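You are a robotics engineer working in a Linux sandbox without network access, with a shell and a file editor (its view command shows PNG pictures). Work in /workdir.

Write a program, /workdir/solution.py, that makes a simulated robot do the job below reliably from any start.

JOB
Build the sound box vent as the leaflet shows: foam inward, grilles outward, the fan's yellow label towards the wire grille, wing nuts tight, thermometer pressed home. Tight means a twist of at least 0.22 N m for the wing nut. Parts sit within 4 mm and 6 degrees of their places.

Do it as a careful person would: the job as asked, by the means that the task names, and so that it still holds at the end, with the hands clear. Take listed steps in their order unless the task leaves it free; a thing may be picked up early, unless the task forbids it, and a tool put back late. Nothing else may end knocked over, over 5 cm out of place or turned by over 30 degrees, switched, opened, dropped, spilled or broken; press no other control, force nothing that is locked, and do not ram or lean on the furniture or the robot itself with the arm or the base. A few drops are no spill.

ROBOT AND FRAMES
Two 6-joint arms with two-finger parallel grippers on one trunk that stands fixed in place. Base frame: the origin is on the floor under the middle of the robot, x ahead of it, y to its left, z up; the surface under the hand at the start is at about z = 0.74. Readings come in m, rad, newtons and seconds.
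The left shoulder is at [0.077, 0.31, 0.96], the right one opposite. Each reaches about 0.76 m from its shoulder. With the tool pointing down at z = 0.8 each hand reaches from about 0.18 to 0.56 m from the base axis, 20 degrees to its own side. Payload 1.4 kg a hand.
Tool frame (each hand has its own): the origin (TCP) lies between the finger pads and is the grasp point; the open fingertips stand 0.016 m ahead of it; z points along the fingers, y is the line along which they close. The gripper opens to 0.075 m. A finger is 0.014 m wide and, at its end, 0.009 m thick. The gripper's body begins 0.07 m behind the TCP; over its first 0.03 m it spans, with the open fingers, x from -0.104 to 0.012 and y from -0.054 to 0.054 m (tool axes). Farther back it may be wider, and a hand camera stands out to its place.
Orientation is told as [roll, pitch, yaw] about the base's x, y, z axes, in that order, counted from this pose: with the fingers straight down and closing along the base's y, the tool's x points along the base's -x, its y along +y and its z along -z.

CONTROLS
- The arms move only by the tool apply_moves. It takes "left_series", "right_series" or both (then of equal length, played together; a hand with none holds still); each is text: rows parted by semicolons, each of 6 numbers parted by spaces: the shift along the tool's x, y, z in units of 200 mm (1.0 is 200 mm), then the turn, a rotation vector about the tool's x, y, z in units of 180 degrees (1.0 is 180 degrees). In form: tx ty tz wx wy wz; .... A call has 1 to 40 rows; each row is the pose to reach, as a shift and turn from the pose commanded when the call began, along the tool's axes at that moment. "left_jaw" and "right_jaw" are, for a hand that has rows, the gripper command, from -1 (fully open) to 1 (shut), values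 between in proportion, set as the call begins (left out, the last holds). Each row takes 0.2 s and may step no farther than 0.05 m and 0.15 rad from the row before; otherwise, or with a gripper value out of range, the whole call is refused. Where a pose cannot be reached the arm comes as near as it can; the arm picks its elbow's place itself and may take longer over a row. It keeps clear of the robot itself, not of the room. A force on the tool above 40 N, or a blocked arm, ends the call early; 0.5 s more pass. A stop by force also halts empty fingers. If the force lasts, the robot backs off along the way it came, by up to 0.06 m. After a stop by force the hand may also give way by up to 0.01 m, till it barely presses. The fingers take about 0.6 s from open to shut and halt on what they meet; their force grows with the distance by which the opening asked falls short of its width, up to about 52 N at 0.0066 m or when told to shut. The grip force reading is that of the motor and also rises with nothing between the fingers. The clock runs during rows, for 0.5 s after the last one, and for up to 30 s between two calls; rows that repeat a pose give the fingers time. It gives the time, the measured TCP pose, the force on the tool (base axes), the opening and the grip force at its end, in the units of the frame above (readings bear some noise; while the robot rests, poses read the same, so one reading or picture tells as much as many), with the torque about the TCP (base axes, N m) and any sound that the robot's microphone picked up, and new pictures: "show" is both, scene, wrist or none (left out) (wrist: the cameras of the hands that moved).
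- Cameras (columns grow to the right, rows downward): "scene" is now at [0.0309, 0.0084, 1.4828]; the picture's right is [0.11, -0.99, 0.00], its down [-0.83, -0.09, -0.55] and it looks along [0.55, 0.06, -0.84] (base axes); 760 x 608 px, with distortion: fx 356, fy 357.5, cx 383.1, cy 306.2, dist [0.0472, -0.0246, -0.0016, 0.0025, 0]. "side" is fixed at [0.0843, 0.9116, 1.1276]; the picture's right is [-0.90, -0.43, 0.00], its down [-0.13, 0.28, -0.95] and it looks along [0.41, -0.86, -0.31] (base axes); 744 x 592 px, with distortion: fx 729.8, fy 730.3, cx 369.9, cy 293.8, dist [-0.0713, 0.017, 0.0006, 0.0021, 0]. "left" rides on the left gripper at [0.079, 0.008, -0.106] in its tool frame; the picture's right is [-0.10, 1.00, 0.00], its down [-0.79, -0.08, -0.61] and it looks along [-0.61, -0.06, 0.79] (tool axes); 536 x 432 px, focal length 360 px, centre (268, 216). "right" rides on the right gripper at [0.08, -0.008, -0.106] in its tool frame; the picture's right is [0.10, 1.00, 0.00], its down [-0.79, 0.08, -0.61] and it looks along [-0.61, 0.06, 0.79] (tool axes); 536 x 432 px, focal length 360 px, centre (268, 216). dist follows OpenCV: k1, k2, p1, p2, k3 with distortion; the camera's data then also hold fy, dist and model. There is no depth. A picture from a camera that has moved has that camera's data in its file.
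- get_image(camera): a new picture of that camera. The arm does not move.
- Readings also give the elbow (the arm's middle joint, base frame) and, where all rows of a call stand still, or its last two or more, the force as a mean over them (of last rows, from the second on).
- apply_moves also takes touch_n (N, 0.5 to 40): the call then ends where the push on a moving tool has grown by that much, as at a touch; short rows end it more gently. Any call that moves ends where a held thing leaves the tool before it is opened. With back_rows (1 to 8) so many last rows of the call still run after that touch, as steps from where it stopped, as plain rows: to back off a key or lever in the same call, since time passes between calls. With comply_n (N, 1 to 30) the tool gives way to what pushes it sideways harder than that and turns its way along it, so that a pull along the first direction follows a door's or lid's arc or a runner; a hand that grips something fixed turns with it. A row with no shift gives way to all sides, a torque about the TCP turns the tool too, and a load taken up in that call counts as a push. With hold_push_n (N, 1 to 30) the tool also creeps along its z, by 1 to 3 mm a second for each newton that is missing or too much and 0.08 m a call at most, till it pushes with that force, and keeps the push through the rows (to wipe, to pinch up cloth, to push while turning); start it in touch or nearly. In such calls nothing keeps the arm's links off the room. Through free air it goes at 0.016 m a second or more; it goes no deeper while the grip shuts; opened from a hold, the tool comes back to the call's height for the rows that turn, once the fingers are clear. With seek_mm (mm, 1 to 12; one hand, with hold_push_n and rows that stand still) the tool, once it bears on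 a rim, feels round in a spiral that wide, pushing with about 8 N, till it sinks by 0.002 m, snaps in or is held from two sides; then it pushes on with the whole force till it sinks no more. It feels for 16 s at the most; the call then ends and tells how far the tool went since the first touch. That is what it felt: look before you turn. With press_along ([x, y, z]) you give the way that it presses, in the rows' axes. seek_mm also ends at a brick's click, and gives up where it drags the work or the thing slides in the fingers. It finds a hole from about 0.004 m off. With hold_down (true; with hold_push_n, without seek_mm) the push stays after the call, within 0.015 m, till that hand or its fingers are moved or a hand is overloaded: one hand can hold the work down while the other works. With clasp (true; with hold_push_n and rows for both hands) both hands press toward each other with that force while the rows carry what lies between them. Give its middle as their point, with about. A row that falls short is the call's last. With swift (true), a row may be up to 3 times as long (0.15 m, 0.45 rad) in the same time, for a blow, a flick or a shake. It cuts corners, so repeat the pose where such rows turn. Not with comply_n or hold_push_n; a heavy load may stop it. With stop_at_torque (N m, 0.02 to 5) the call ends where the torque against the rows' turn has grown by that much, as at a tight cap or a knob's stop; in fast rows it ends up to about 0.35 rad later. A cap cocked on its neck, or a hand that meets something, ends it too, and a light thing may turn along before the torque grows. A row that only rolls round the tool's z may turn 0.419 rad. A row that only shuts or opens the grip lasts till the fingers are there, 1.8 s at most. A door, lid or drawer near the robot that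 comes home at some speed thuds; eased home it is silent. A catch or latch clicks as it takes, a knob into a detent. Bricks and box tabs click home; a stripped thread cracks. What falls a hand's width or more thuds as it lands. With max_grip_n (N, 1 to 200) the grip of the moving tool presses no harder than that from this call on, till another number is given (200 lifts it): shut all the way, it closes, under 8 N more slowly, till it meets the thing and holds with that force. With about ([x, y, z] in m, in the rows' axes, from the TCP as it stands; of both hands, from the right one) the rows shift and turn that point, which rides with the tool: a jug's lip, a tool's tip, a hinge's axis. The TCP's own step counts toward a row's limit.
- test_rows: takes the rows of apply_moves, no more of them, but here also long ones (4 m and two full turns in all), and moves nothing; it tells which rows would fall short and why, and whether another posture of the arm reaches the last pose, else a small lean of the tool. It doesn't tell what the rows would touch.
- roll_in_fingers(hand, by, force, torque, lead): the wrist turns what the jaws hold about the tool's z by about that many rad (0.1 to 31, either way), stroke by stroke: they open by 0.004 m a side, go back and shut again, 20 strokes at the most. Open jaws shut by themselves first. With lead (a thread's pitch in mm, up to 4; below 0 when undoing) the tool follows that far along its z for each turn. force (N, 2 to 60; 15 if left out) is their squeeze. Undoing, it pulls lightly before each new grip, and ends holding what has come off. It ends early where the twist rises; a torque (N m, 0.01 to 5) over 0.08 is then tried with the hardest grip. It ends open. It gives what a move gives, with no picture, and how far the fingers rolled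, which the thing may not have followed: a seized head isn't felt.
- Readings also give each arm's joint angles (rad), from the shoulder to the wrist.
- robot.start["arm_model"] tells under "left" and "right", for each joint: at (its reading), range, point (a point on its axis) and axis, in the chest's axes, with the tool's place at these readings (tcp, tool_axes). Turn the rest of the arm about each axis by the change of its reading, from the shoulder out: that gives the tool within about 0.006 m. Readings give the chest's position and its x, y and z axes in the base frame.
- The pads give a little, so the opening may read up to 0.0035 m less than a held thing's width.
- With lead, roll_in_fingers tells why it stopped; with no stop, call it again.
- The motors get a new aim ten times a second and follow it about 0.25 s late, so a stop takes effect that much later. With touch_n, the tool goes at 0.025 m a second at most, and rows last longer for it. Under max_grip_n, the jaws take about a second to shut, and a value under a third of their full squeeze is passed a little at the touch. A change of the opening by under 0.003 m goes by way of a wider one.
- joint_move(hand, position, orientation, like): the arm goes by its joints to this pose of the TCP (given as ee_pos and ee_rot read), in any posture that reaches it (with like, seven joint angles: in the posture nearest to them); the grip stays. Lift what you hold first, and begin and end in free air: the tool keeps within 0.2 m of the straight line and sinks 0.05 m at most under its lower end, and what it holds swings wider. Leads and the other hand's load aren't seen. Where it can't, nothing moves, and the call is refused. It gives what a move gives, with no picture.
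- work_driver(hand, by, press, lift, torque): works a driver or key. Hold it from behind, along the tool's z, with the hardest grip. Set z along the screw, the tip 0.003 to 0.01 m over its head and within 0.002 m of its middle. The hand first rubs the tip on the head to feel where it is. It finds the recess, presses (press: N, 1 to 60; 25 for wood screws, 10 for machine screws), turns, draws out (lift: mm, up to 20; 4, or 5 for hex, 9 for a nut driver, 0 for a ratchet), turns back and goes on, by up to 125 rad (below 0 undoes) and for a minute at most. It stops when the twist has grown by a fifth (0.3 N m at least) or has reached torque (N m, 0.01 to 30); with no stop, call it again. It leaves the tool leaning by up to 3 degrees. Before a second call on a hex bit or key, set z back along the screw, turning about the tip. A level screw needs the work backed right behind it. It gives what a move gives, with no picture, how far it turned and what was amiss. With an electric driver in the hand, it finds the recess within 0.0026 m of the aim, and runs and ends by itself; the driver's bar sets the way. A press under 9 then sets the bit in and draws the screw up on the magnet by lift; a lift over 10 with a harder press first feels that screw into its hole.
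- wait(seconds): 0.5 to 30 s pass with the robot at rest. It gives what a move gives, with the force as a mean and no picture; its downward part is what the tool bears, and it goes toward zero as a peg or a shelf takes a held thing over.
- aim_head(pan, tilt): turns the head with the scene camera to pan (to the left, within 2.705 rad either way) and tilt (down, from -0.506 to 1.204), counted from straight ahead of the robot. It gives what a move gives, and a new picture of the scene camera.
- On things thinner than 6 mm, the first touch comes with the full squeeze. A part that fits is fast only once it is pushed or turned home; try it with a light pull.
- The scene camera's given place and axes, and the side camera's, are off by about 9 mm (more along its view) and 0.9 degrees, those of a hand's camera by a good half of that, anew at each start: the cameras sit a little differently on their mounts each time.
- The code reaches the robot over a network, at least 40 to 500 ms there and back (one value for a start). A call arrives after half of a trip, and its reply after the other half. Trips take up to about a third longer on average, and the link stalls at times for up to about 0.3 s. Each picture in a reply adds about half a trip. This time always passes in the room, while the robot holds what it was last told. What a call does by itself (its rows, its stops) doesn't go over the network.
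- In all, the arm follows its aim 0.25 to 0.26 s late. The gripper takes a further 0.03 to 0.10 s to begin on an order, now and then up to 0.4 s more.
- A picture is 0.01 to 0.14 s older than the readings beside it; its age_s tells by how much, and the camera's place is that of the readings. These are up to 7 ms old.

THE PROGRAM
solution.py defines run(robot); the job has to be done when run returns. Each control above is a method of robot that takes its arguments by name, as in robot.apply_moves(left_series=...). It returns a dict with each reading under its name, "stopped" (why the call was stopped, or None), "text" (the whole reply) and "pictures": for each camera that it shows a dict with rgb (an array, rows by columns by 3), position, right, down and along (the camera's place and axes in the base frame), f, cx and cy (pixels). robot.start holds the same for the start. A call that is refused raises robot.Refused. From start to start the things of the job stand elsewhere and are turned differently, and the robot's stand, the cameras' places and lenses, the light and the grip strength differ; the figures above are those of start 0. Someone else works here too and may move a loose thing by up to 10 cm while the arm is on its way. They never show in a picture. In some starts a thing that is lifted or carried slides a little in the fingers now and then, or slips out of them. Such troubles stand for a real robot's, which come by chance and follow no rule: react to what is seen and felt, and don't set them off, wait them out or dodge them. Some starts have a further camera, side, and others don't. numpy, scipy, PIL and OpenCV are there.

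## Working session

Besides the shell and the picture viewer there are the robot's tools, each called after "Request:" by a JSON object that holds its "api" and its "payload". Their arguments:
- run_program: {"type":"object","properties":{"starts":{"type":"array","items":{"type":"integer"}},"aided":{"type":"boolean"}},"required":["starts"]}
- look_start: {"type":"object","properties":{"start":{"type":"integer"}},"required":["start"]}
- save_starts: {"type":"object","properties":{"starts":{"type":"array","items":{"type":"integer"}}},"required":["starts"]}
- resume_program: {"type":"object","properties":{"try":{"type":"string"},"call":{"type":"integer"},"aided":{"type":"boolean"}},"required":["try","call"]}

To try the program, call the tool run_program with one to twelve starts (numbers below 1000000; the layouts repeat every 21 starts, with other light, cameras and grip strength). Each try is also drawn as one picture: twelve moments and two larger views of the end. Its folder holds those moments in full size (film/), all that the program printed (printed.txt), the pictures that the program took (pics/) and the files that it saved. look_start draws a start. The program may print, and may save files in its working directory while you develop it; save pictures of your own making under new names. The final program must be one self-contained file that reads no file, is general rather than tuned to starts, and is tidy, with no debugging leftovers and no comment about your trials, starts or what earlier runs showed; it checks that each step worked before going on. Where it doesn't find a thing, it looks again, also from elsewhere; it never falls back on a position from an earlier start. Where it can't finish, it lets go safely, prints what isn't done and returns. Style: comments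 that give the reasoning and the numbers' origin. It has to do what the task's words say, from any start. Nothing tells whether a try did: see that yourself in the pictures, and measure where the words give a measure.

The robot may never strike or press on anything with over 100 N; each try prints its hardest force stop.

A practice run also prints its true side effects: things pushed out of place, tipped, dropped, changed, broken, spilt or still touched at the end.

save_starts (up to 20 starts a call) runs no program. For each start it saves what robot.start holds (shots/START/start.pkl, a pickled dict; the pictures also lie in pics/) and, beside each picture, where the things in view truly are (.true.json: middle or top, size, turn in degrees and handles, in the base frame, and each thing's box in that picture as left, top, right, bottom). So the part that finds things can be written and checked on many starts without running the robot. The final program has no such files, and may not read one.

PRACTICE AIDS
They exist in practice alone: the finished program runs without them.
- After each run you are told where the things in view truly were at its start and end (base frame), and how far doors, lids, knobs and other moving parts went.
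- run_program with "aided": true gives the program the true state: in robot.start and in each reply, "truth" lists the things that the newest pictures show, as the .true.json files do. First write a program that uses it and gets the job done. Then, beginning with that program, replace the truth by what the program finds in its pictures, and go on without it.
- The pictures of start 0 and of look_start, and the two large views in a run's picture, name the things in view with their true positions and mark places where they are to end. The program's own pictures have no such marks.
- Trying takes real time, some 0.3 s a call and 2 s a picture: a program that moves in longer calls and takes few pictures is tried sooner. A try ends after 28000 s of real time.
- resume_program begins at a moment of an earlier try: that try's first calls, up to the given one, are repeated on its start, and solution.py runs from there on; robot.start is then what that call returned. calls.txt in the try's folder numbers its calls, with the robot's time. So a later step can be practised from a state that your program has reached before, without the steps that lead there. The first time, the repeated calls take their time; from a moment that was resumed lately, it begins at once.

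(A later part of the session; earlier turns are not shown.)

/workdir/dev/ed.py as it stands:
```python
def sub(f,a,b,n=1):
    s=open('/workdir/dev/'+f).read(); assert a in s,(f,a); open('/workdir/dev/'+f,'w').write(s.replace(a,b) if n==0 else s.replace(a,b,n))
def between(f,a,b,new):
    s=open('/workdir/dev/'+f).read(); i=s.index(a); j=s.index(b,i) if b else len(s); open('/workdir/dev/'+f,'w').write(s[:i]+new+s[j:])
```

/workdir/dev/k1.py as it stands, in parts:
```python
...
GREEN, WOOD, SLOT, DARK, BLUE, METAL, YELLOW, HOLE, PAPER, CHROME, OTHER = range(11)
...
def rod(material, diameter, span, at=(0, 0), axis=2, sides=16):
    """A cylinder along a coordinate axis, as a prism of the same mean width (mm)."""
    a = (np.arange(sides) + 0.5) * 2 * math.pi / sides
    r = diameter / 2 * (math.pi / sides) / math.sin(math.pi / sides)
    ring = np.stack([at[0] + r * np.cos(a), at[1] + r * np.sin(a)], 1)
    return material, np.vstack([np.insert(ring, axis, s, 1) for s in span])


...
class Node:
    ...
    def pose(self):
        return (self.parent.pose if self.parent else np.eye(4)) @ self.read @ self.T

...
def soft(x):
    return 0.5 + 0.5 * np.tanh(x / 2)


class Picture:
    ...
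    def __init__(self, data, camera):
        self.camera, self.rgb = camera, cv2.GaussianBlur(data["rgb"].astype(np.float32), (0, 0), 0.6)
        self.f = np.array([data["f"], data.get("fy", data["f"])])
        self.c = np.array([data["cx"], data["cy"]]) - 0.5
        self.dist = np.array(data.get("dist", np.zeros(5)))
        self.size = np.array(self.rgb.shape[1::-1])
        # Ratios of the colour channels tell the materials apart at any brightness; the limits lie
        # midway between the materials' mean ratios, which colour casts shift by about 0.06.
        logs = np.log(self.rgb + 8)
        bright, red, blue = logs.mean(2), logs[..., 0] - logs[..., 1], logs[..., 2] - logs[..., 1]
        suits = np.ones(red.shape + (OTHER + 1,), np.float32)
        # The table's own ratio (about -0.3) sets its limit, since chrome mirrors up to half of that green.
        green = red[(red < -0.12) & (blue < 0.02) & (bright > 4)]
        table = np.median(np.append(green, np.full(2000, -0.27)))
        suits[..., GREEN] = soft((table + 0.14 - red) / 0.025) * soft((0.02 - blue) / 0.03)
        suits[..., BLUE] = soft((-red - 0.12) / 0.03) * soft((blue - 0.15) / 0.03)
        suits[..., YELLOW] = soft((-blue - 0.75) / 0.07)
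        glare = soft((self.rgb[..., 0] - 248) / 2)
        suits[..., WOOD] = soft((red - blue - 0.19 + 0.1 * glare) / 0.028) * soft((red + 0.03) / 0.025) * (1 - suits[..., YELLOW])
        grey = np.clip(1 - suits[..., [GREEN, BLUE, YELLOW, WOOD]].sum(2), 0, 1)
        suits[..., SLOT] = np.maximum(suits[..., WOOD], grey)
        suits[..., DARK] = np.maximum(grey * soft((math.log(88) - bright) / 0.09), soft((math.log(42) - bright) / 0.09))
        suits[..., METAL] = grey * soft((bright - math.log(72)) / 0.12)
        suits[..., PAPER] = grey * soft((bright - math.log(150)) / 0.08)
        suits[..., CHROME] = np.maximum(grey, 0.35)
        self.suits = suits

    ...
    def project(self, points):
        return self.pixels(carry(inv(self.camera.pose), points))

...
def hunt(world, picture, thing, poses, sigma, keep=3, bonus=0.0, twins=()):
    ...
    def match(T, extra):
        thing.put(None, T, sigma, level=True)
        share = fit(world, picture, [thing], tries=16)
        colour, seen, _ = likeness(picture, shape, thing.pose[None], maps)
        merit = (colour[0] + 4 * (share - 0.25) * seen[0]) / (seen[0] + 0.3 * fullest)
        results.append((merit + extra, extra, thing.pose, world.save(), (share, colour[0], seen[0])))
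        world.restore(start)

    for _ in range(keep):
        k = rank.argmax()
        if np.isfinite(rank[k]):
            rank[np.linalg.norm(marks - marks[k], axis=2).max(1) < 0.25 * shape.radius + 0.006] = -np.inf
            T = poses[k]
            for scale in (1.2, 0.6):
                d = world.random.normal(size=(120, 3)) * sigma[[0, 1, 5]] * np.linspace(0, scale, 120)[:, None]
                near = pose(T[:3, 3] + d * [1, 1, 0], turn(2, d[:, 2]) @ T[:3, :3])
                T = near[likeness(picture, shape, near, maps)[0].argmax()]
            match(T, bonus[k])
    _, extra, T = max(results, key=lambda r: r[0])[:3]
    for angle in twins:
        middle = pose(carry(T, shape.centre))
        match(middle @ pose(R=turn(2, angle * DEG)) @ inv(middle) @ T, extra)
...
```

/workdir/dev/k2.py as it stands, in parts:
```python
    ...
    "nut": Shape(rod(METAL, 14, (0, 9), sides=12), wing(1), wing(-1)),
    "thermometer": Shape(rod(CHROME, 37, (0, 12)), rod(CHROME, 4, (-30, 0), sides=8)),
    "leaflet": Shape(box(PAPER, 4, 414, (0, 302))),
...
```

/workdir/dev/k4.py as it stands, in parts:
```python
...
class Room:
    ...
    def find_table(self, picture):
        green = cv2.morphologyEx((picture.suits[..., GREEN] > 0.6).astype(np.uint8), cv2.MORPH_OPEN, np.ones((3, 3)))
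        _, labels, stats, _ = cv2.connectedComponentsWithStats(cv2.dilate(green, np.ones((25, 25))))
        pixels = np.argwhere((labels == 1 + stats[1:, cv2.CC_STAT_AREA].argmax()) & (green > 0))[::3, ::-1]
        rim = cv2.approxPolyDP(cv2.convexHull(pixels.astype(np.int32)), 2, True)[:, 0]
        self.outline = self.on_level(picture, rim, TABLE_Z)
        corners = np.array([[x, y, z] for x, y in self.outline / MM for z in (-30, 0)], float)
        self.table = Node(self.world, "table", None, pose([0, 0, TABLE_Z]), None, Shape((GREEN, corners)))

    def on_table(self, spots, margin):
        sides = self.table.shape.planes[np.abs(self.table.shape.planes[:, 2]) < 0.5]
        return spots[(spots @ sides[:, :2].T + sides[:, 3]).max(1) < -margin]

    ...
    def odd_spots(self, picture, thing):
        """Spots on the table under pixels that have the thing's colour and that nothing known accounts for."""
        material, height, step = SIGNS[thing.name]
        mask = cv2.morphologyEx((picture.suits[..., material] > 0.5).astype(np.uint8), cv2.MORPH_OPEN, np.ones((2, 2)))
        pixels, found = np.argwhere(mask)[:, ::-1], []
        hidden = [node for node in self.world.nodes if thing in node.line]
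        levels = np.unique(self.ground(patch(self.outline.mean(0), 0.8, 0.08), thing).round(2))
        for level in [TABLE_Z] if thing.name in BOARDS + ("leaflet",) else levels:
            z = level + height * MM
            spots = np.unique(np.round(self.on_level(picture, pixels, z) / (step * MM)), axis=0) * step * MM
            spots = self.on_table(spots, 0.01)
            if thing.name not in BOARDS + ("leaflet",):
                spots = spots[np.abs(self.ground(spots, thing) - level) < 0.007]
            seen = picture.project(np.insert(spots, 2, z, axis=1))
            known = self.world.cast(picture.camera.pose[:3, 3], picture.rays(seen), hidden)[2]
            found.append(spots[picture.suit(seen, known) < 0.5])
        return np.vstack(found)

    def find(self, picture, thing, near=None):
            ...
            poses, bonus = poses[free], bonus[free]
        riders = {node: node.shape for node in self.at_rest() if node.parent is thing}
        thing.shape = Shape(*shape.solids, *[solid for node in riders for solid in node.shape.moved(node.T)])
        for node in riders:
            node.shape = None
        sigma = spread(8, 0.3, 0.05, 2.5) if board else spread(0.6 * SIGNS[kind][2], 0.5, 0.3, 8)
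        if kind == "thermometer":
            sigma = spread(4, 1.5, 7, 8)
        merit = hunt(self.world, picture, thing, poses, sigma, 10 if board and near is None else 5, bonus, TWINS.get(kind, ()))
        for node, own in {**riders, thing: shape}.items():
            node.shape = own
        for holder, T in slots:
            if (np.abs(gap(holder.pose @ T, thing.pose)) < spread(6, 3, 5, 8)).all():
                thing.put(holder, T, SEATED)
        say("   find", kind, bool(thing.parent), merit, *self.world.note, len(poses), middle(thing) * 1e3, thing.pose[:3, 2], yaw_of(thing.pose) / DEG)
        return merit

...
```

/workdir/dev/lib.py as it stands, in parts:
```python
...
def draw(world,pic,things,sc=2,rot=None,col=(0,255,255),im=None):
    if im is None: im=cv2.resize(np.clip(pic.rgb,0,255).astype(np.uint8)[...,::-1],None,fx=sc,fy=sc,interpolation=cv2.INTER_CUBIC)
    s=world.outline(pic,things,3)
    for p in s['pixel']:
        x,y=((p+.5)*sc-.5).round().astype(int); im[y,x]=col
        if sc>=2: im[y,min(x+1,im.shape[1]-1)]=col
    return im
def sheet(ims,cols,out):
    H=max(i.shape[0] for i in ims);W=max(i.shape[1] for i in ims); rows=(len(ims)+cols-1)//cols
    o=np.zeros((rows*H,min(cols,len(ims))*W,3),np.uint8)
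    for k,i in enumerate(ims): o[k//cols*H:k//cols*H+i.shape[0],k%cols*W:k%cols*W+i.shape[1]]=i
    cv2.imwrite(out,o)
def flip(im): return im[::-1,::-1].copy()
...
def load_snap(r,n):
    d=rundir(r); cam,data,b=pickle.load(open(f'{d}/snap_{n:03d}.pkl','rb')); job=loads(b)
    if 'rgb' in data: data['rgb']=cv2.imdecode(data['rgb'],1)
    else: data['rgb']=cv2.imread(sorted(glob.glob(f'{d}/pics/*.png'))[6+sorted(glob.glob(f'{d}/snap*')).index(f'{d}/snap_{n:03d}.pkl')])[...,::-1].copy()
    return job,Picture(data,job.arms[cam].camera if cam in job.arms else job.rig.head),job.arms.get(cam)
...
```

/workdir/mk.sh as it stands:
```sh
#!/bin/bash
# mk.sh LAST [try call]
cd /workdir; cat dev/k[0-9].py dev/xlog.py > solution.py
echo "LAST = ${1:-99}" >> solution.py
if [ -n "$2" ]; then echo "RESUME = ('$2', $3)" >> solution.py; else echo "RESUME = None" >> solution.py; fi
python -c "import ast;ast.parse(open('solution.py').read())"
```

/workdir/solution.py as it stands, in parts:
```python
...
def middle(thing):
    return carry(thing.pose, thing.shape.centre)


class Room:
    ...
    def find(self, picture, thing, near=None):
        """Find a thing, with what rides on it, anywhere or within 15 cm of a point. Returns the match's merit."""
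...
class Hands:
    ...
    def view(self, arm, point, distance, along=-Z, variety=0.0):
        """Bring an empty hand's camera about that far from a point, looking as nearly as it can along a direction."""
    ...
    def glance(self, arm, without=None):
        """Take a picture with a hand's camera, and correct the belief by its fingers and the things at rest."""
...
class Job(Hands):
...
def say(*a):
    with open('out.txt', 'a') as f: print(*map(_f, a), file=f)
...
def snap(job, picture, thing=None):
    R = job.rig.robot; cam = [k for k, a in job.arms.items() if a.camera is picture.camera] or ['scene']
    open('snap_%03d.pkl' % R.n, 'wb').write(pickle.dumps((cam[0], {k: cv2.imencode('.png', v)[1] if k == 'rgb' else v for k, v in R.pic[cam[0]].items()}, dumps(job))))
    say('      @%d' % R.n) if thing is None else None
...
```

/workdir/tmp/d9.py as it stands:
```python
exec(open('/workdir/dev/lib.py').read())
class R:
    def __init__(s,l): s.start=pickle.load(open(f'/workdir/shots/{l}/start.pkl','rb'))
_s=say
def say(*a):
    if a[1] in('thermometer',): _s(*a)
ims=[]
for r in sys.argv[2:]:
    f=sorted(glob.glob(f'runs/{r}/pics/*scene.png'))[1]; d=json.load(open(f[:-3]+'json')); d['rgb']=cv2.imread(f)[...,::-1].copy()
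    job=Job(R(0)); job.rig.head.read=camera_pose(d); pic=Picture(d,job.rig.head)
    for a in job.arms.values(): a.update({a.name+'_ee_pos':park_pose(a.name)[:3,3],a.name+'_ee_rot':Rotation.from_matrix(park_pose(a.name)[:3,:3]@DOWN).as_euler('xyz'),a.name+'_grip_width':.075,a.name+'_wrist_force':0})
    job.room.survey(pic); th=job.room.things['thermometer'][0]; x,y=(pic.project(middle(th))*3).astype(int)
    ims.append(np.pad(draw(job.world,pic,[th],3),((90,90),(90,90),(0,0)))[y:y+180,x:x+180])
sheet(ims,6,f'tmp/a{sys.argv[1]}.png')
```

View /workdir/tmp/a.png

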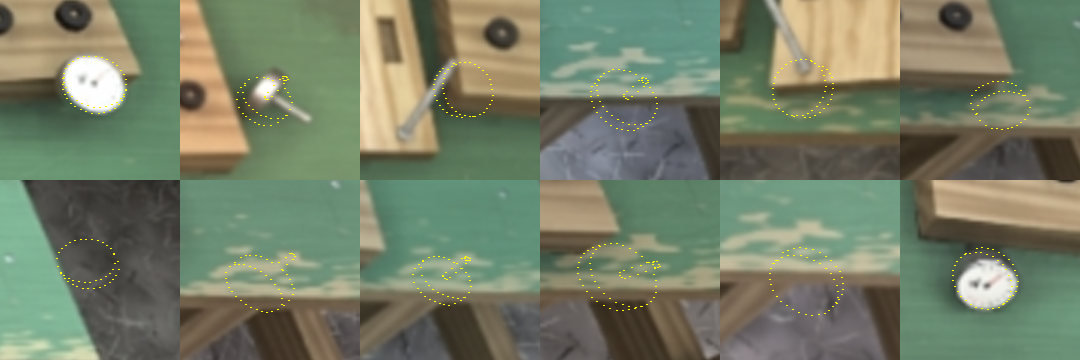

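```bash
cd /workdir; export OMP_NUM_THREADS=1 OPENBLAS_NUM_THREADS=1; python - <<'E'
exec(open('/workdir/dev/ed.py').read())
sub('k1.py','suits[..., CHROME] = np.maximum(grey, 0.35)','suits[..., CHROME] = np.maximum(grey, 0.3 * suits[..., GREEN])')
sub('k2.py','rod(CHROME, 37, (0, 12))','rod(CHROME, 34, (0, 12))')
sub('k4.py','spots = self.on_table(spots, 0.01)','spots = self.on_table(spots, 0.025)')
sub('k4.py','np.ones((2, 2)))\n        pixels, found','np.ones((3, 3)))\n        pixels, found')
sub('k4.py','10 if board and near is None else 5','10 if near is None else 5')
sub('k1.py','''    for _ in range(keep):
        k = rank.argmax()
        if np.isfinite(rank[k]):
            rank[np.linalg''','''    for _ in range(keep):
        k = rank.argmax()
        if np.isfinite(rank[k]):
            # A guess's neighbours lose some rank, so that other places get their turn too.
            rank -= 0.15 * abs(rank[k]) * (np.linalg.norm((marks - marks[k]).mean(1), axis=1) < shape.radius)
            rank[np.linalg''')
E
python tmp/d9.py 1 008_start4{2,3,4,5,6,7} > tmp/o1.txt & python tmp/d9.py 2 008_start{48,49,50,51,52} 016_start34 > tmp/o2.txt; wait; cat tmp/o1.txt tmp/o2.txt | cut -c26-; python -c "
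import cv2,numpy as np; cv2.imwrite('tmp/a.png',np.vstack([cv2.imread('tmp/a1.png'),cv2.imread('tmp/a2.png')]))"
```

```text
 3.19 (0.72 643.85 290.44) (3.09 2.83 2.86 0.49 3.18 3.19 2.83 2.98 3.12 0.62) 55800 [407.8 -411.7 789.4] [-0.8 0.2 0.6] -100.25
 1.83 (0.52 156.48 111.52) (1.83 0.08 0.10 0.01 0.21 0.70 0.07 0.15 0.22 0.98) 17640 [438.9 -422.0 756.8] [0.7 0.7 0.0] 131.43
 1.84 (0.42 357.71 205.16) (1.71 1.63 1.80 1.84 1.64 1.67 1.75 1.72 1.39 1.61) 58176 [522.8 -544.6 757.1] [0.1 0.6 0.8] 171.31
 2.54 (0.58 416.97 175.49) (1.16 1.19 1.24 1.67 1.18 2.50 2.53 0.75 1.08 2.54) 506064 [554.7 -283.4 752.6] [-0.8 0.0 0.6] -90.27
 2.44 (0.69 280.65 151.38) (0.80 0.73 0.76 0.74 0.79 2.44 0.62 0.62 0.80 0.84) 57216 [555.6 -427.4 756.8] [0.3 0.9 -0.0] 159.99
 0.81 (0.35 71.52 111.48) (0.81 0.49 0.44 0.74 0.21 0.57 0.69 0.51 0.32 0.58) 93480 [651.6 -270.9 760.7] [0.3 0.3 0.9] 135.80
 1.77 (0.41 315.43 164.46) (1.30 1.50 1.41 1.27 1.38 1.22 1.31 1.77 1.52 1.33) 254736 [520.9 -64.7 775.1] [-0.5 -0.4 0.8] -46.87
 1.18 (0.36 186.26 134.20) (0.87 0.60 0.89 0.40 1.18 0.93 0.56 0.47 0.37 0.36) 95520 [506.6 -591.4 757.7] [0.6 -0.3 0.7] 67.05
 1.66 (0.40 241.20 141.30) (1.10 1.66 0.70 1.20 1.60 0.69 0.98 1.51 0.68 0.79) 225720 [522.4 -143.0 778.4] [-0.3 0.2 0.9] -117.09
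 1.08 (0.27 251.65 191.93) (1.08 0.70 0.64 0.68 0.65 0.84 0.57 0.55 0.80 0.50) 82824 [544.0 -307.6 756.9] [-1.0 -0.0 -0.0] -87.94
 2.24 (0.72 283.62 138.25) (0.77 0.93 0.90 0.83 2.24 0.85 0.76 2.18 0.82 0.53) 64632 [674.9 -221.8 757.3] [-0.3 0.6 0.8] -152.24
 2.87 (0.61 691.19 295.38) (2.70 2.87 2.55 2.57 2.44 2.59 2.53 2.48 2.58 2.75) 76440 [338.3 -316.8 752.4] [-0.8 0.3 0.6] -108.42
```

View /workdir/tmp/a.png

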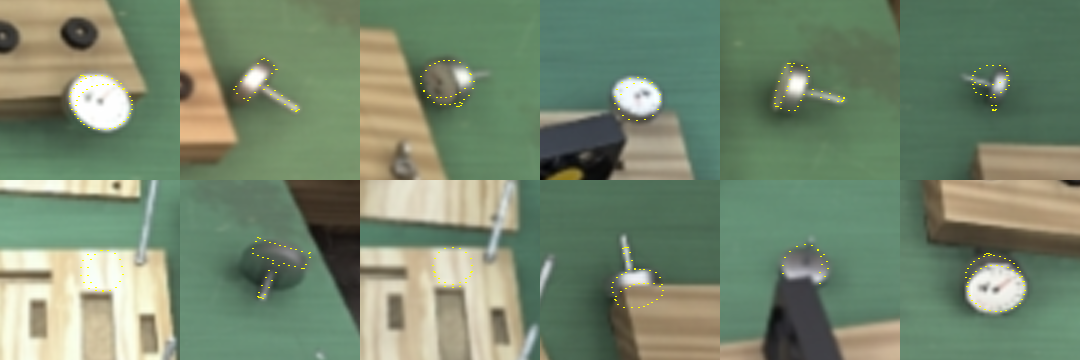

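```bash
cd /workdir; python - <<'E'
exec(open('/workdir/dev/ed.py').read())
sub('k1.py','''        suits[..., SLOT] =''','''        suits[..., WOOD] = np.maximum(suits[..., WOOD], 0.7 * glare * soft((red - blue - 0.02) / 0.01))
        suits[..., SLOT] =''')
E
cat > dev/e10.py <<'E'
def _exp(job):
    arm = job.arms['right']; th = job.room.things['thermometer'][0]; tray = job.room.things['tray'][0]
    job.view(arm, middle(tray), 0.3); job.glance(arm)
    for along in ([0, 0, -1], [0.3, 1, -0.8], [0.3, -1, -0.8], [1, 0, -0.6]):
        try: job.view(arm, middle(th), 0.18, along)
        except Trouble as e: say('TROUBLE', e); continue
        pic = job.glance(arm, th); job.room.find(pic, th, middle(th)); snap(job, pic, th)
_steps = Job.steps
Job.steps = lambda s: _steps(s)[:1] + [functools.partial(_exp, s)]
E
./mk.sh 18; cat dev/e10.py >> solution.py
```

```text
(no output)
```

Request:
{"api": "run_program", "payload": {"starts": [63,64,65,68,70,71,76,82]}}

```text
start 63: the program ran to its end; ended at 73 s after 14 calls; force stops 0; side effects: none; picture: runs/019_start63/film.png
truly, at the start (base frame, m): vent floor middle [0.369, -0.012, 0.807], turned -93.0 degrees; side wall middle [0.454, 0.385, 0.797], turned 1.0 degrees; side wall middle [0.455, 0.33, 0.797], turned 1.0 degrees; foam baffle middle [0.35, 0.269, 0.797], turned 1.0 degrees; foam baffle middle [0.703, 0.308, 0.788], turned 3.0 degrees; foam baffle middle [0.416, 0.515, 0.788], turned -68.0 degrees; louvre panel middle [0.338, 0.21, 0.797], turned 1.0 degrees; wire grille panel middle [0.574, 0.212, 0.797], turned 1.0 degrees; blue dust filter middle [0.456, 0.213, 0.797], turned 1.0 degrees; cooling fan middle [0.611, -0.365, 0.818], turned 33.0 degrees; vent lid middle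 [0.605, -0.003, 0.755], turned 92.0 degrees; rubber buffer middle [0.444, -0.245, 0.782], turned -86.0 degrees; rubber buffer middle [0.447, -0.3, 0.782], turned -86.0 degrees; rubber buffer middle [0.451, -0.355, 0.782], turned -86.0 degrees; rubber buffer middle [0.454, -0.41, 0.782], turned -86.0 degrees; wing nut middle [0.504, -0.241, 0.787], turned 4.0 degrees
truly, at the end (base frame, m): vent floor middle [0.369, -0.012, 0.807], turned -93.0 degrees; side wall middle [0.454, 0.385, 0.797], turned 1.0 degrees; side wall middle [0.455, 0.33, 0.797], turned 1.0 degrees; foam baffle middle [0.35, 0.269, 0.797], turned 1.0 degrees; foam baffle middle [0.703, 0.308, 0.788], turned 3.0 degrees; foam baffle middle [0.416, 0.515, 0.788], turned -68.0 degrees; louvre panel middle [0.338, 0.21, 0.797], turned 1.0 degrees; wire grille panel middle [0.574, 0.212, 0.797], turned 1.0 degrees; blue dust filter middle [0.456, 0.213, 0.797], turned 1.0 degrees; cooling fan middle [0.611, -0.365, 0.818], turned 33.0 degrees; vent lid middle [0.605, -0.003, 0.755], turned 92.0 degrees; rubber buffer middle [0.444, -0.245, 0.782], turned -86.0 degrees; rubber buffer middle [0.447, -0.3, 0.782], turned -86.0 degrees; rubber buffer middle [0.451, -0.355, 0.782], turned -86.0 degrees; rubber buffer middle [0.454, -0.41, 0.782], turned -86.0 degrees; wing nut middle [0.504, -0.241, 0.787], turned 4.0 degrees

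start 64: the program ran to its end; ended at 74 s after 14 calls; force stops 0; side effects: none; picture: runs/019_start64/film.png
truly, at the start (base frame, m): vent floor middle [0.434, 0.05, 0.807], turned -88.0 degrees; side wall middle [0.566, 0.445, 0.797], turned -7.0 degrees; side wall middle [0.559, 0.391, 0.797], turned -7.0 degrees; foam baffle middle [0.448, 0.343, 0.797], turned -7.0 degrees; foam baffle middle [0.552, 0.331, 0.797], turned -7.0 degrees; foam baffle middle [0.595, 0.533, 0.788], turned 147.0 degrees; louvre panel middle [0.428, 0.287, 0.797], turned -7.0 degrees; wire grille panel middle [0.663, 0.259, 0.797], turned -7.0 degrees; blue dust filter middle [0.546, 0.274, 0.797], turned -7.0 degrees; cooling fan middle [0.58, -0.193, 0.818], turned 165.0 degrees; vent lid middle [0.64, 0.05, 0.755], turned -90.0 degrees; rubber buffer middle [0.417, -0.174, 0.782], turned -88.0 degrees; rubber buffer middle [0.419, -0.229, 0.782], turned -88.0 degrees; rubber buffer middle [0.421, -0.284, 0.782], turned -88.0 degrees; rubber buffer middle [0.423, -0.339, 0.782], turned -88.0 degrees; wing nut middle [0.477, -0.172, 0.787], turned 2.0 degrees
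truly, at the end (base frame, m): vent floor middle [0.434, 0.05, 0.807], turned -88.0 degrees; side wall middle [0.566, 0.445, 0.797], turned -7.0 degrees; side wall middle [0.559, 0.391, 0.797], turned -7.0 degrees; foam baffle middle [0.448, 0.343, 0.797], turned -7.0 degrees; foam baffle middle [0.552, 0.331, 0.797], turned -7.0 degrees; foam baffle middle [0.595, 0.533, 0.788], turned 147.0 degrees; louvre panel middle [0.428, 0.287, 0.797], turned -7.0 degrees; wire grille panel middle [0.663, 0.259, 0.797], turned -7.0 degrees; blue dust filter middle [0.546, 0.274, 0.797], turned -7.0 degrees; cooling fan middle [0.58, -0.193, 0.818], turned 165.0 degrees; vent lid middle [0.64, 0.05, 0.755], turned -90.0 degrees; rubber buffer middle [0.417, -0.174, 0.782], turned -88.0 degrees; rubber buffer middle [0.419, -0.229, 0.782], turned -88.0 degrees; rubber buffer middle [0.421, -0.284, 0.782], turned -88.0 degrees; rubber buffer middle [0.423, -0.339, 0.782], turned -88.0 degrees; wing nut middle [0.477, -0.172, 0.787], turned 2.0 degrees

start 65: the program ran to its end; ended at 70 s after 14 calls; force stops 0; side effects: none; picture: runs/019_start65/film.png
truly, at the start (base frame, m): vent floor middle [0.385, -0.1, 0.807], turned -90.0 degrees; side wall middle [0.46, 0.297, 0.797], turned 0.0 degrees; side wall middle [0.46, 0.242, 0.797], turned 0.0 degrees; foam baffle middle [0.518, 0.386, 0.788], turned -151.0 degrees; foam baffle middle [0.653, 0.12, 0.788], turned 93.0 degrees; foam baffle middle [0.322, 0.086, 0.788], turned 1.0 degrees; louvre panel middle [0.342, 0.123, 0.797], turned 0.0 degrees; wire grille panel middle [0.578, 0.123, 0.797], turned 0.0 degrees; blue dust filter middle [0.46, 0.125, 0.797], turned 0.0 degrees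; cooling fan middle [0.509, -0.355, 0.818], turned 28.0 degrees; vent lid middle [0.585, -0.098, 0.755], turned -93.0 degrees; rubber buffer middle [0.378, -0.313, 0.782], turned -93.0 degrees; rubber buffer middle [0.376, -0.368, 0.782], turned -93.0 degrees; rubber buffer middle [0.373, -0.423, 0.782], turned -93.0 degrees; rubber buffer middle [0.37, -0.478, 0.782], turned -93.0 degrees; wing nut middle [0.438, -0.316, 0.787], turned -3.0 degrees
truly, at the end (base frame, m): vent floor middle [0.385, -0.1, 0.807], turned -90.0 degrees; side wall middle [0.46, 0.297, 0.797], turned 0.0 degrees; side wall middle [0.46, 0.242, 0.797], turned 0.0 degrees; foam baffle middle [0.518, 0.386, 0.788], turned -151.0 degrees; foam baffle middle [0.653, 0.12, 0.788], turned 93.0 degrees; foam baffle middle [0.322, 0.086, 0.788], turned 1.0 degrees; louvre panel middle [0.342, 0.123, 0.797], turned 0.0 degrees; wire grille panel middle [0.578, 0.123, 0.797], turned 0.0 degrees; blue dust filter middle [0.46, 0.125, 0.797], turned 0.0 degrees; cooling fan middle [0.509, -0.355, 0.818], turned 28.0 degrees; vent lid middle [0.585, -0.098, 0.755], turned -93.0 degrees; rubber buffer middle [0.378, -0.313, 0.782], turned -93.0 degrees; rubber buffer middle [0.376, -0.368, 0.782], turned -93.0 degrees; rubber buffer middle [0.373, -0.423, 0.782], turned -93.0 degrees; rubber buffer middle [0.37, -0.478, 0.782], turned -93.0 degrees; wing nut middle [0.438, -0.316, 0.787], turned -3.0 degrees

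start 68: the program ran to its end; ended at 69 s after 14 calls; force stops 0; side effects: none; picture: runs/019_start68/film.png
truly, at the start (base frame, m): vent floor middle [0.433, -0.01, 0.807], turned -86.0 degrees; side wall middle [0.567, 0.387, 0.797], turned 1.0 degrees; side wall middle [0.568, 0.332, 0.797], turned 1.0 degrees; foam baffle middle [0.378, 0.477, 0.788], turned -40.0 degrees; foam baffle middle [0.568, 0.272, 0.797], turned 1.0 degrees; foam baffle middle [0.645, 0.472, 0.788], turned 84.0 degrees; louvre panel middle [0.451, 0.212, 0.797], turned 1.0 degrees; wire grille panel middle [0.687, 0.214, 0.797], turned 1.0 degrees; blue dust filter middle [0.569, 0.215, 0.797], turned 1.0 degrees; cooling fan middle [0.523, -0.412, 0.818], turned 86.0 degrees; vent lid middle [0.661, 0.007, 0.755], turned -87.0 degrees; rubber buffer middle [0.376, -0.272, 0.782], turned -91.0 degrees; rubber buffer middle [0.375, -0.327, 0.782], turned -91.0 degrees; rubber buffer middle [0.374, -0.382, 0.782], turned -91.0 degrees; rubber buffer middle [0.373, -0.437, 0.782], turned -91.0 degrees; wing nut middle [0.436, -0.273, 0.787], turned -1.0 degrees
truly, at the end (base frame, m): vent floor middle [0.433, -0.01, 0.807], turned -86.0 degrees; side wall middle [0.567, 0.387, 0.797], turned 1.0 degrees; side wall middle [0.568, 0.332, 0.797], turned 1.0 degrees; foam baffle middle [0.378, 0.477, 0.788], turned -40.0 degrees; foam baffle middle [0.568, 0.272, 0.797], turned 1.0 degrees; foam baffle middle [0.645, 0.472, 0.788], turned 84.0 degrees; louvre panel middle [0.451, 0.212, 0.797], turned 1.0 degrees; wire grille panel middle [0.687, 0.214, 0.797], turned 1.0 degrees; blue dust filter middle [0.569, 0.215, 0.797], turned 1.0 degrees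; cooling fan middle [0.523, -0.412, 0.818], turned 86.0 degrees; vent lid middle [0.661, 0.007, 0.755], turned -87.0 degrees; rubber buffer middle [0.376, -0.272, 0.782], turned -91.0 degrees; rubber buffer middle [0.375, -0.327, 0.782], turned -91.0 degrees; rubber buffer middle [0.374, -0.382, 0.782], turned -91.0 degrees; rubber buffer middle [0.373, -0.437, 0.782], turned -91.0 degrees; wing nut middle [0.436, -0.273, 0.787], turned -1.0 degrees

start 70: the program ran to its end; ended at 70 s after 15 calls; force stops 0; side effects: none; picture: runs/019_start70/film.png
truly, at the start (base frame, m): vent floor middle [0.495, -0.028, 0.807], turned -90.0 degrees; side wall middle [0.56, 0.347, 0.797], turned 0.0 degrees; side wall middle [0.56, 0.292, 0.797], turned 0.0 degrees; foam baffle middle [0.656, 0.424, 0.788], turned 8.0 degrees; foam baffle middle [0.435, 0.438, 0.788], turned 168.0 degrees; foam baffle middle [0.79, 0.237, 0.788], turned 150.0 degrees; louvre panel middle [0.442, 0.173, 0.797], turned 0.0 degrees; wire grille panel middle [0.678, 0.173, 0.797], turned 0.0 degrees; blue dust filter middle [0.56, 0.175, 0.797], turned 0.0 degrees; cooling fan middle [0.568, -0.386, 0.818], turned 11.0 degrees; vent lid middle [0.698, -0.047, 0.755], turned -86.0 degrees; rubber buffer middle [0.433, -0.265, 0.782], turned -95.0 degrees; rubber buffer middle [0.428, -0.32, 0.782], turned -95.0 degrees; rubber buffer middle [0.423, -0.375, 0.782], turned -95.0 degrees; rubber buffer middle [0.419, -0.429, 0.782], turned -95.0 degrees; wing nut middle [0.493, -0.27, 0.787], turned -5.0 degrees
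truly, at the end (base frame, m): vent floor middle [0.495, -0.028, 0.807], turned -90.0 degrees; side wall middle [0.56, 0.347, 0.797], turned 0.0 degrees; side wall middle [0.56, 0.292, 0.797], turned 0.0 degrees; foam baffle middle [0.656, 0.424, 0.788], turned 8.0 degrees; foam baffle middle [0.435, 0.438, 0.788], turned 168.0 degrees; foam baffle middle [0.79, 0.237, 0.788], turned 150.0 degrees; louvre panel middle [0.442, 0.173, 0.797], turned 0.0 degrees; wire grille panel middle [0.678, 0.173, 0.797], turned 0.0 degrees; blue dust filter middle [0.56, 0.175, 0.797], turned 0.0 degrees; cooling fan middle [0.568, -0.386, 0.818], turned 11.0 degrees; vent lid middle [0.698, -0.047, 0.755], turned -86.0 degrees; rubber buffer middle [0.433, -0.265, 0.782], turned -95.0 degrees; rubber buffer middle [0.428, -0.32, 0.782], turned -95.0 degrees; rubber buffer middle [0.423, -0.375, 0.782], turned -95.0 degrees; rubber buffer middle [0.419, -0.429, 0.782], turned -95.0 degrees; wing nut middle [0.493, -0.27, 0.787], turned -5.0 degrees

start 71: the program ran to its end; ended at 49 s after 8 calls; force stops 0; side effects: none; picture: runs/019_start71/film.png
truly, at the start (base frame, m): vent floor middle [0.484, -0.036, 0.807], turned -90.0 degrees; side wall middle [0.566, 0.34, 0.797], turned 1.0 degrees; side wall middle [0.567, 0.285, 0.797], turned 1.0 degrees; foam baffle middle [0.373, 0.241, 0.788], turned 115.0 degrees; foam baffle middle [0.568, 0.225, 0.797], turned 1.0 degrees; foam baffle middle [0.783, 0.193, 0.788], turned -102.0 degrees; louvre panel middle [0.45, 0.165, 0.797], turned 1.0 degrees; wire grille panel middle [0.686, 0.168, 0.797], turned 1.0 degrees; blue dust filter middle [0.568, 0.168, 0.797], turned 1.0 degrees;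 cooling fan middle [0.536, -0.296, 0.818], turned -91.0 degrees; vent lid middle [0.699, -0.057, 0.755], turned -96.0 degrees; rubber buffer middle [0.431, -0.278, 0.782], turned -95.0 degrees; rubber buffer middle [0.426, -0.333, 0.782], turned -95.0 degrees; rubber buffer middle [0.42, -0.387, 0.782], turned -95.0 degrees; rubber buffer middle [0.415, -0.442, 0.782], turned -95.0 degrees; wing nut middle [0.491, -0.283, 0.787], turned -5.0 degrees
truly, at the end (base frame, m): vent floor middle [0.484, -0.036, 0.807], turned -90.0 degrees; side wall middle [0.566, 0.34, 0.797], turned 1.0 degrees; side wall middle [0.567, 0.285, 0.797], turned 1.0 degrees; foam baffle middle [0.373, 0.241, 0.788], turned 115.0 degrees; foam baffle middle [0.568, 0.225, 0.797], turned 1.0 degrees; foam baffle middle [0.783, 0.193, 0.788], turned -102.0 degrees; louvre panel middle [0.45, 0.165, 0.797], turned 1.0 degrees; wire grille panel middle [0.686, 0.168, 0.797], turned 1.0 degrees; blue dust filter middle [0.568, 0.168, 0.797], turned 1.0 degrees; cooling fan middle [0.536, -0.296, 0.818], turned -91.0 degrees; vent lid middle [0.699, -0.057, 0.755], turned -96.0 degrees; rubber buffer middle [0.431, -0.278, 0.782], turned -95.0 degrees; rubber buffer middle [0.426, -0.333, 0.782], turned -95.0 degrees; rubber buffer middle [0.42, -0.387, 0.782], turned -95.0 degrees; rubber buffer middle [0.415, -0.442, 0.782], turned -95.0 degrees; wing nut middle [0.491, -0.283, 0.787], turned -5.0 degrees

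start 76: the program ran to its end; ended at 71 s after 15 calls; force stops 0; side effects: none; picture: runs/019_start76/film.png
truly, at the start (base frame, m): vent floor middle [0.374, -0.063, 0.807], turned -83.0 degrees; side wall middle [0.448, 0.345, 0.797], turned 0.0 degrees; side wall middle [0.448, 0.29, 0.797], turned 0.0 degrees; foam baffle middle [0.343, 0.229, 0.797], turned 0.0 degrees; foam baffle middle [0.448, 0.23, 0.797], turned 0.0 degrees; foam baffle middle [0.373, 0.434, 0.788], turned -8.0 degrees; louvre panel middle [0.331, 0.171, 0.797], turned 0.0 degrees; wire grille panel middle [0.567, 0.173, 0.797], turned 0.0 degrees; blue dust filter middle [0.449, 0.173, 0.797], turned 0.0 degrees; cooling fan middle [0.548, -0.375, 0.818], turned -6.0 degrees; vent lid middle [0.587, -0.055, 0.755], turned -92.0 degrees; rubber buffer middle [0.408, -0.318, 0.782], turned -96.0 degrees; rubber buffer middle [0.403, -0.373, 0.782], turned -96.0 degrees; rubber buffer middle [0.397, -0.428, 0.782], turned -96.0 degrees; rubber buffer middle [0.392, -0.482, 0.782], turned -96.0 degrees; wing nut middle [0.468, -0.324, 0.787], turned -6.0 degrees
truly, at the end (base frame, m): vent floor middle [0.374, -0.063, 0.807], turned -83.0 degrees; side wall middle [0.448, 0.345, 0.797], turned 0.0 degrees; side wall middle [0.448, 0.29, 0.797], turned 0.0 degrees; foam baffle middle [0.343, 0.229, 0.797], turned 0.0 degrees; foam baffle middle [0.448, 0.23, 0.797], turned 0.0 degrees; foam baffle middle [0.373, 0.434, 0.788], turned -8.0 degrees; louvre panel middle [0.331, 0.171, 0.797], turned 0.0 degrees; wire grille panel middle [0.567, 0.173, 0.797], turned 0.0 degrees; blue dust filter middle [0.449, 0.173, 0.797], turned 0.0 degrees; cooling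 fan middle [0.548, -0.375, 0.818], turned -6.0 degrees; vent lid middle [0.587, -0.055, 0.755], turned -92.0 degrees; rubber buffer middle [0.408, -0.318, 0.782], turned -96.0 degrees; rubber buffer middle [0.403, -0.373, 0.782], turned -96.0 degrees; rubber buffer middle [0.397, -0.428, 0.782], turned -96.0 degrees; rubber buffer middle [0.392, -0.482, 0.782], turned -96.0 degrees; wing nut middle [0.468, -0.324, 0.787], turned -6.0 degrees

start 82: the program ran to its end; ended at 73 s after 14 calls; force stops 0; side effects: none; picture: runs/019_start82/film.png
truly, at the start (base frame, m): vent floor middle [0.461, 0.094, 0.807], turned 93.0 degrees; side wall middle [0.545, 0.518, 0.797], turned 1.0 degrees; side wall middle [0.546, 0.463, 0.797], turned 1.0 degrees; foam baffle middle [0.442, 0.4, 0.797], turned 1.0 degrees; foam baffle middle [0.521, 0.605, 0.788], turned 24.0 degrees; foam baffle middle [0.778, 0.343, 0.788], turned 64.0 degrees; louvre panel middle [0.43, 0.341, 0.797], turned 1.0 degrees; wire grille panel middle [0.666, 0.346, 0.797], turned 1.0 degrees; blue dust filter middle [0.548, 0.345, 0.797], turned 1.0 degrees; cooling fan middle [0.603, -0.208, 0.818], turned 6.0 degrees; vent lid middle [0.705, 0.121, 0.755], turned -92.0 degrees; rubber buffer middle [0.455, -0.181, 0.782], turned -84.0 degrees; rubber buffer middle [0.46, -0.235, 0.782], turned -84.0 degrees; rubber buffer middle [0.466, -0.29, 0.782], turned -84.0 degrees; rubber buffer middle [0.471, -0.345, 0.782], turned -84.0 degrees; wing nut middle [0.514, -0.175, 0.787], turned 6.0 degrees
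truly, at the end (base frame, m): vent floor middle [0.461, 0.094, 0.807], turned 93.0 degrees; side wall middle [0.545, 0.518, 0.797], turned 1.0 degrees; side wall middle [0.546, 0.463, 0.797], turned 1.0 degrees; foam baffle middle [0.442, 0.4, 0.797], turned 1.0 degrees; foam baffle middle [0.521, 0.605, 0.788], turned 24.0 degrees; foam baffle middle [0.778, 0.343, 0.788], turned 64.0 degrees; louvre panel middle [0.43, 0.341, 0.797], turned 1.0 degrees; wire grille panel middle [0.666, 0.346, 0.797], turned 1.0 degrees; blue dust filter middle [0.548, 0.345, 0.797], turned 1.0 degrees; cooling fan middle [0.603, -0.208, 0.818], turned 6.0 degrees; vent lid middle [0.705, 0.121, 0.755], turned -92.0 degrees; rubber buffer middle [0.455, -0.181, 0.782], turned -84.0 degrees; rubber buffer middle [0.46, -0.235, 0.782], turned -84.0 degrees; rubber buffer middle [0.466, -0.29, 0.782], turned -84.0 degrees; rubber buffer middle [0.471, -0.345, 0.782], turned -84.0 degrees; wing nut middle [0.514, -0.175, 0.787], turned 6.0 degrees
```

```bash
cd /workdir; export OMP_NUM_THREADS=1; cat > tmp/d10.py <<'E'
exec(open('/workdir/dev/lib.py').read())
ims=[]
for d in sorted(glob.glob('runs/019_*')):
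    r=d[5:]; sn=sorted(glob.glob(d+'/snap*'))[1:]; row=[]
    for f in sn:
        job,pic,arm=load_snap(r,int(f[-7:-4])); th=job.room.things['thermometer'][0]; x,y=np.clip(pic.project(middle(th))*1.5,0,pic.size*1.5).astype(int)
        row.append(flip(np.pad(draw(job.world,pic,[th],1.5),((90,90),(90,90),(0,0)))[y:y+180,x:x+180]))
    ims+=row+[np.zeros((180,180,3),np.uint8)]*(4-len(row)); print(r,(middle(th)*1e3).round(),th.pose[:3,2].round(2))
sheet(ims,8,'tmp/a.png')
E
python tmp/d10.py
```

```text
019_start63 [ 397. -405.  798.] [-0.03 -0.02 -1.  ]
019_start64 [ 441. -421.  752.] [0.18 0.78 0.6 ]
019_start65 [ 527. -577.  762.] [ 0.07 -0.03 -1.  ]
019_start68 [ 391. -591.  761.] [ 0.11  0.03 -0.99]
019_start70 [ 504. -580.  760.] [-0.25 -0.37  0.9 ]
019_start71 [ 745. -259.  758.] [-0.64 -0.15  0.75]
019_start76 [ 324. -307.  760.] [-0.38  0.19  0.91]
019_start82 [ 597. -228.  797.] [0.33 0.1  0.94]
```

View /workdir/tmp/a.png

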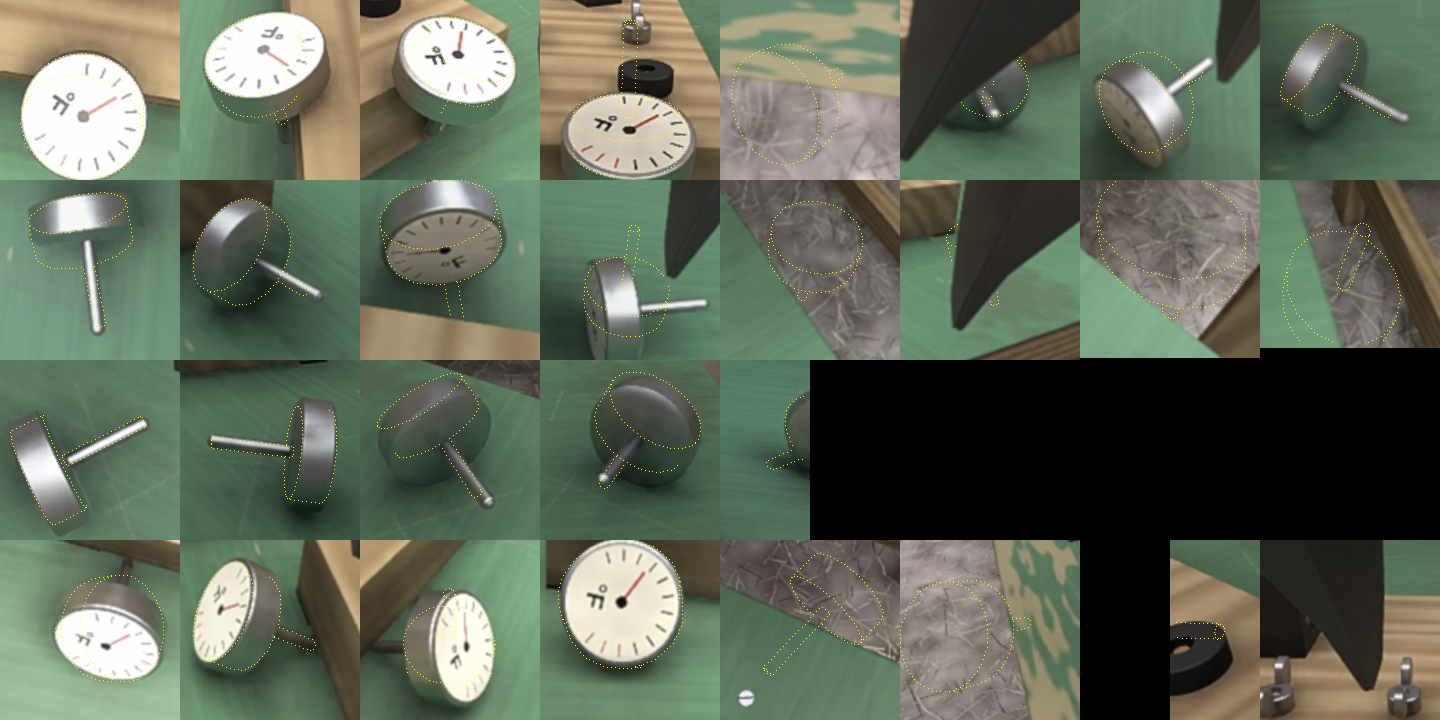

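```bash
cd /workdir; export OMP_NUM_THREADS=1; cat > tmp/d11.py <<'E'
exec(open('/workdir/dev/lib.py').read())
ims=[]
for r,k,c in (('019_start70',1,(.504,-.583)),('019_start65',1,(.527,-.555))):
    f=sorted(glob.glob(f'runs/{r}/snap*'))[k]; job,pic,arm=load_snap(r,int(f[-7:-4])); th=job.room.things['thermometer'][0]; c=middle(th)[:2]; print(c,pic.camera.pose[:3,3])
    g=np.stack(np.meshgrid(np.arange(-400,400)*1e-4,np.arange(-350,350)*1e-4),-1)+c
    px=pic.project(np.insert(g.reshape(-1,2),2,.7585,axis=1)).reshape(700,800,2).astype(np.float32)
    im=cv2.remap(np.clip(pic.rgb*1.3,0,255)[...,::-1].astype(np.uint8),px,None,cv2.INTER_CUBIC); im[::100,::4]=255; im[::4,::100]=255; ims.append(im)
sheet(ims,2,'tmp/a.png')
E
python tmp/d11.py
```

```text
[ 0.5  -0.58] [ 0.5  -0.58  0.95]
[ 0.51 -0.59] [ 0.52 -0.58  0.95]
```

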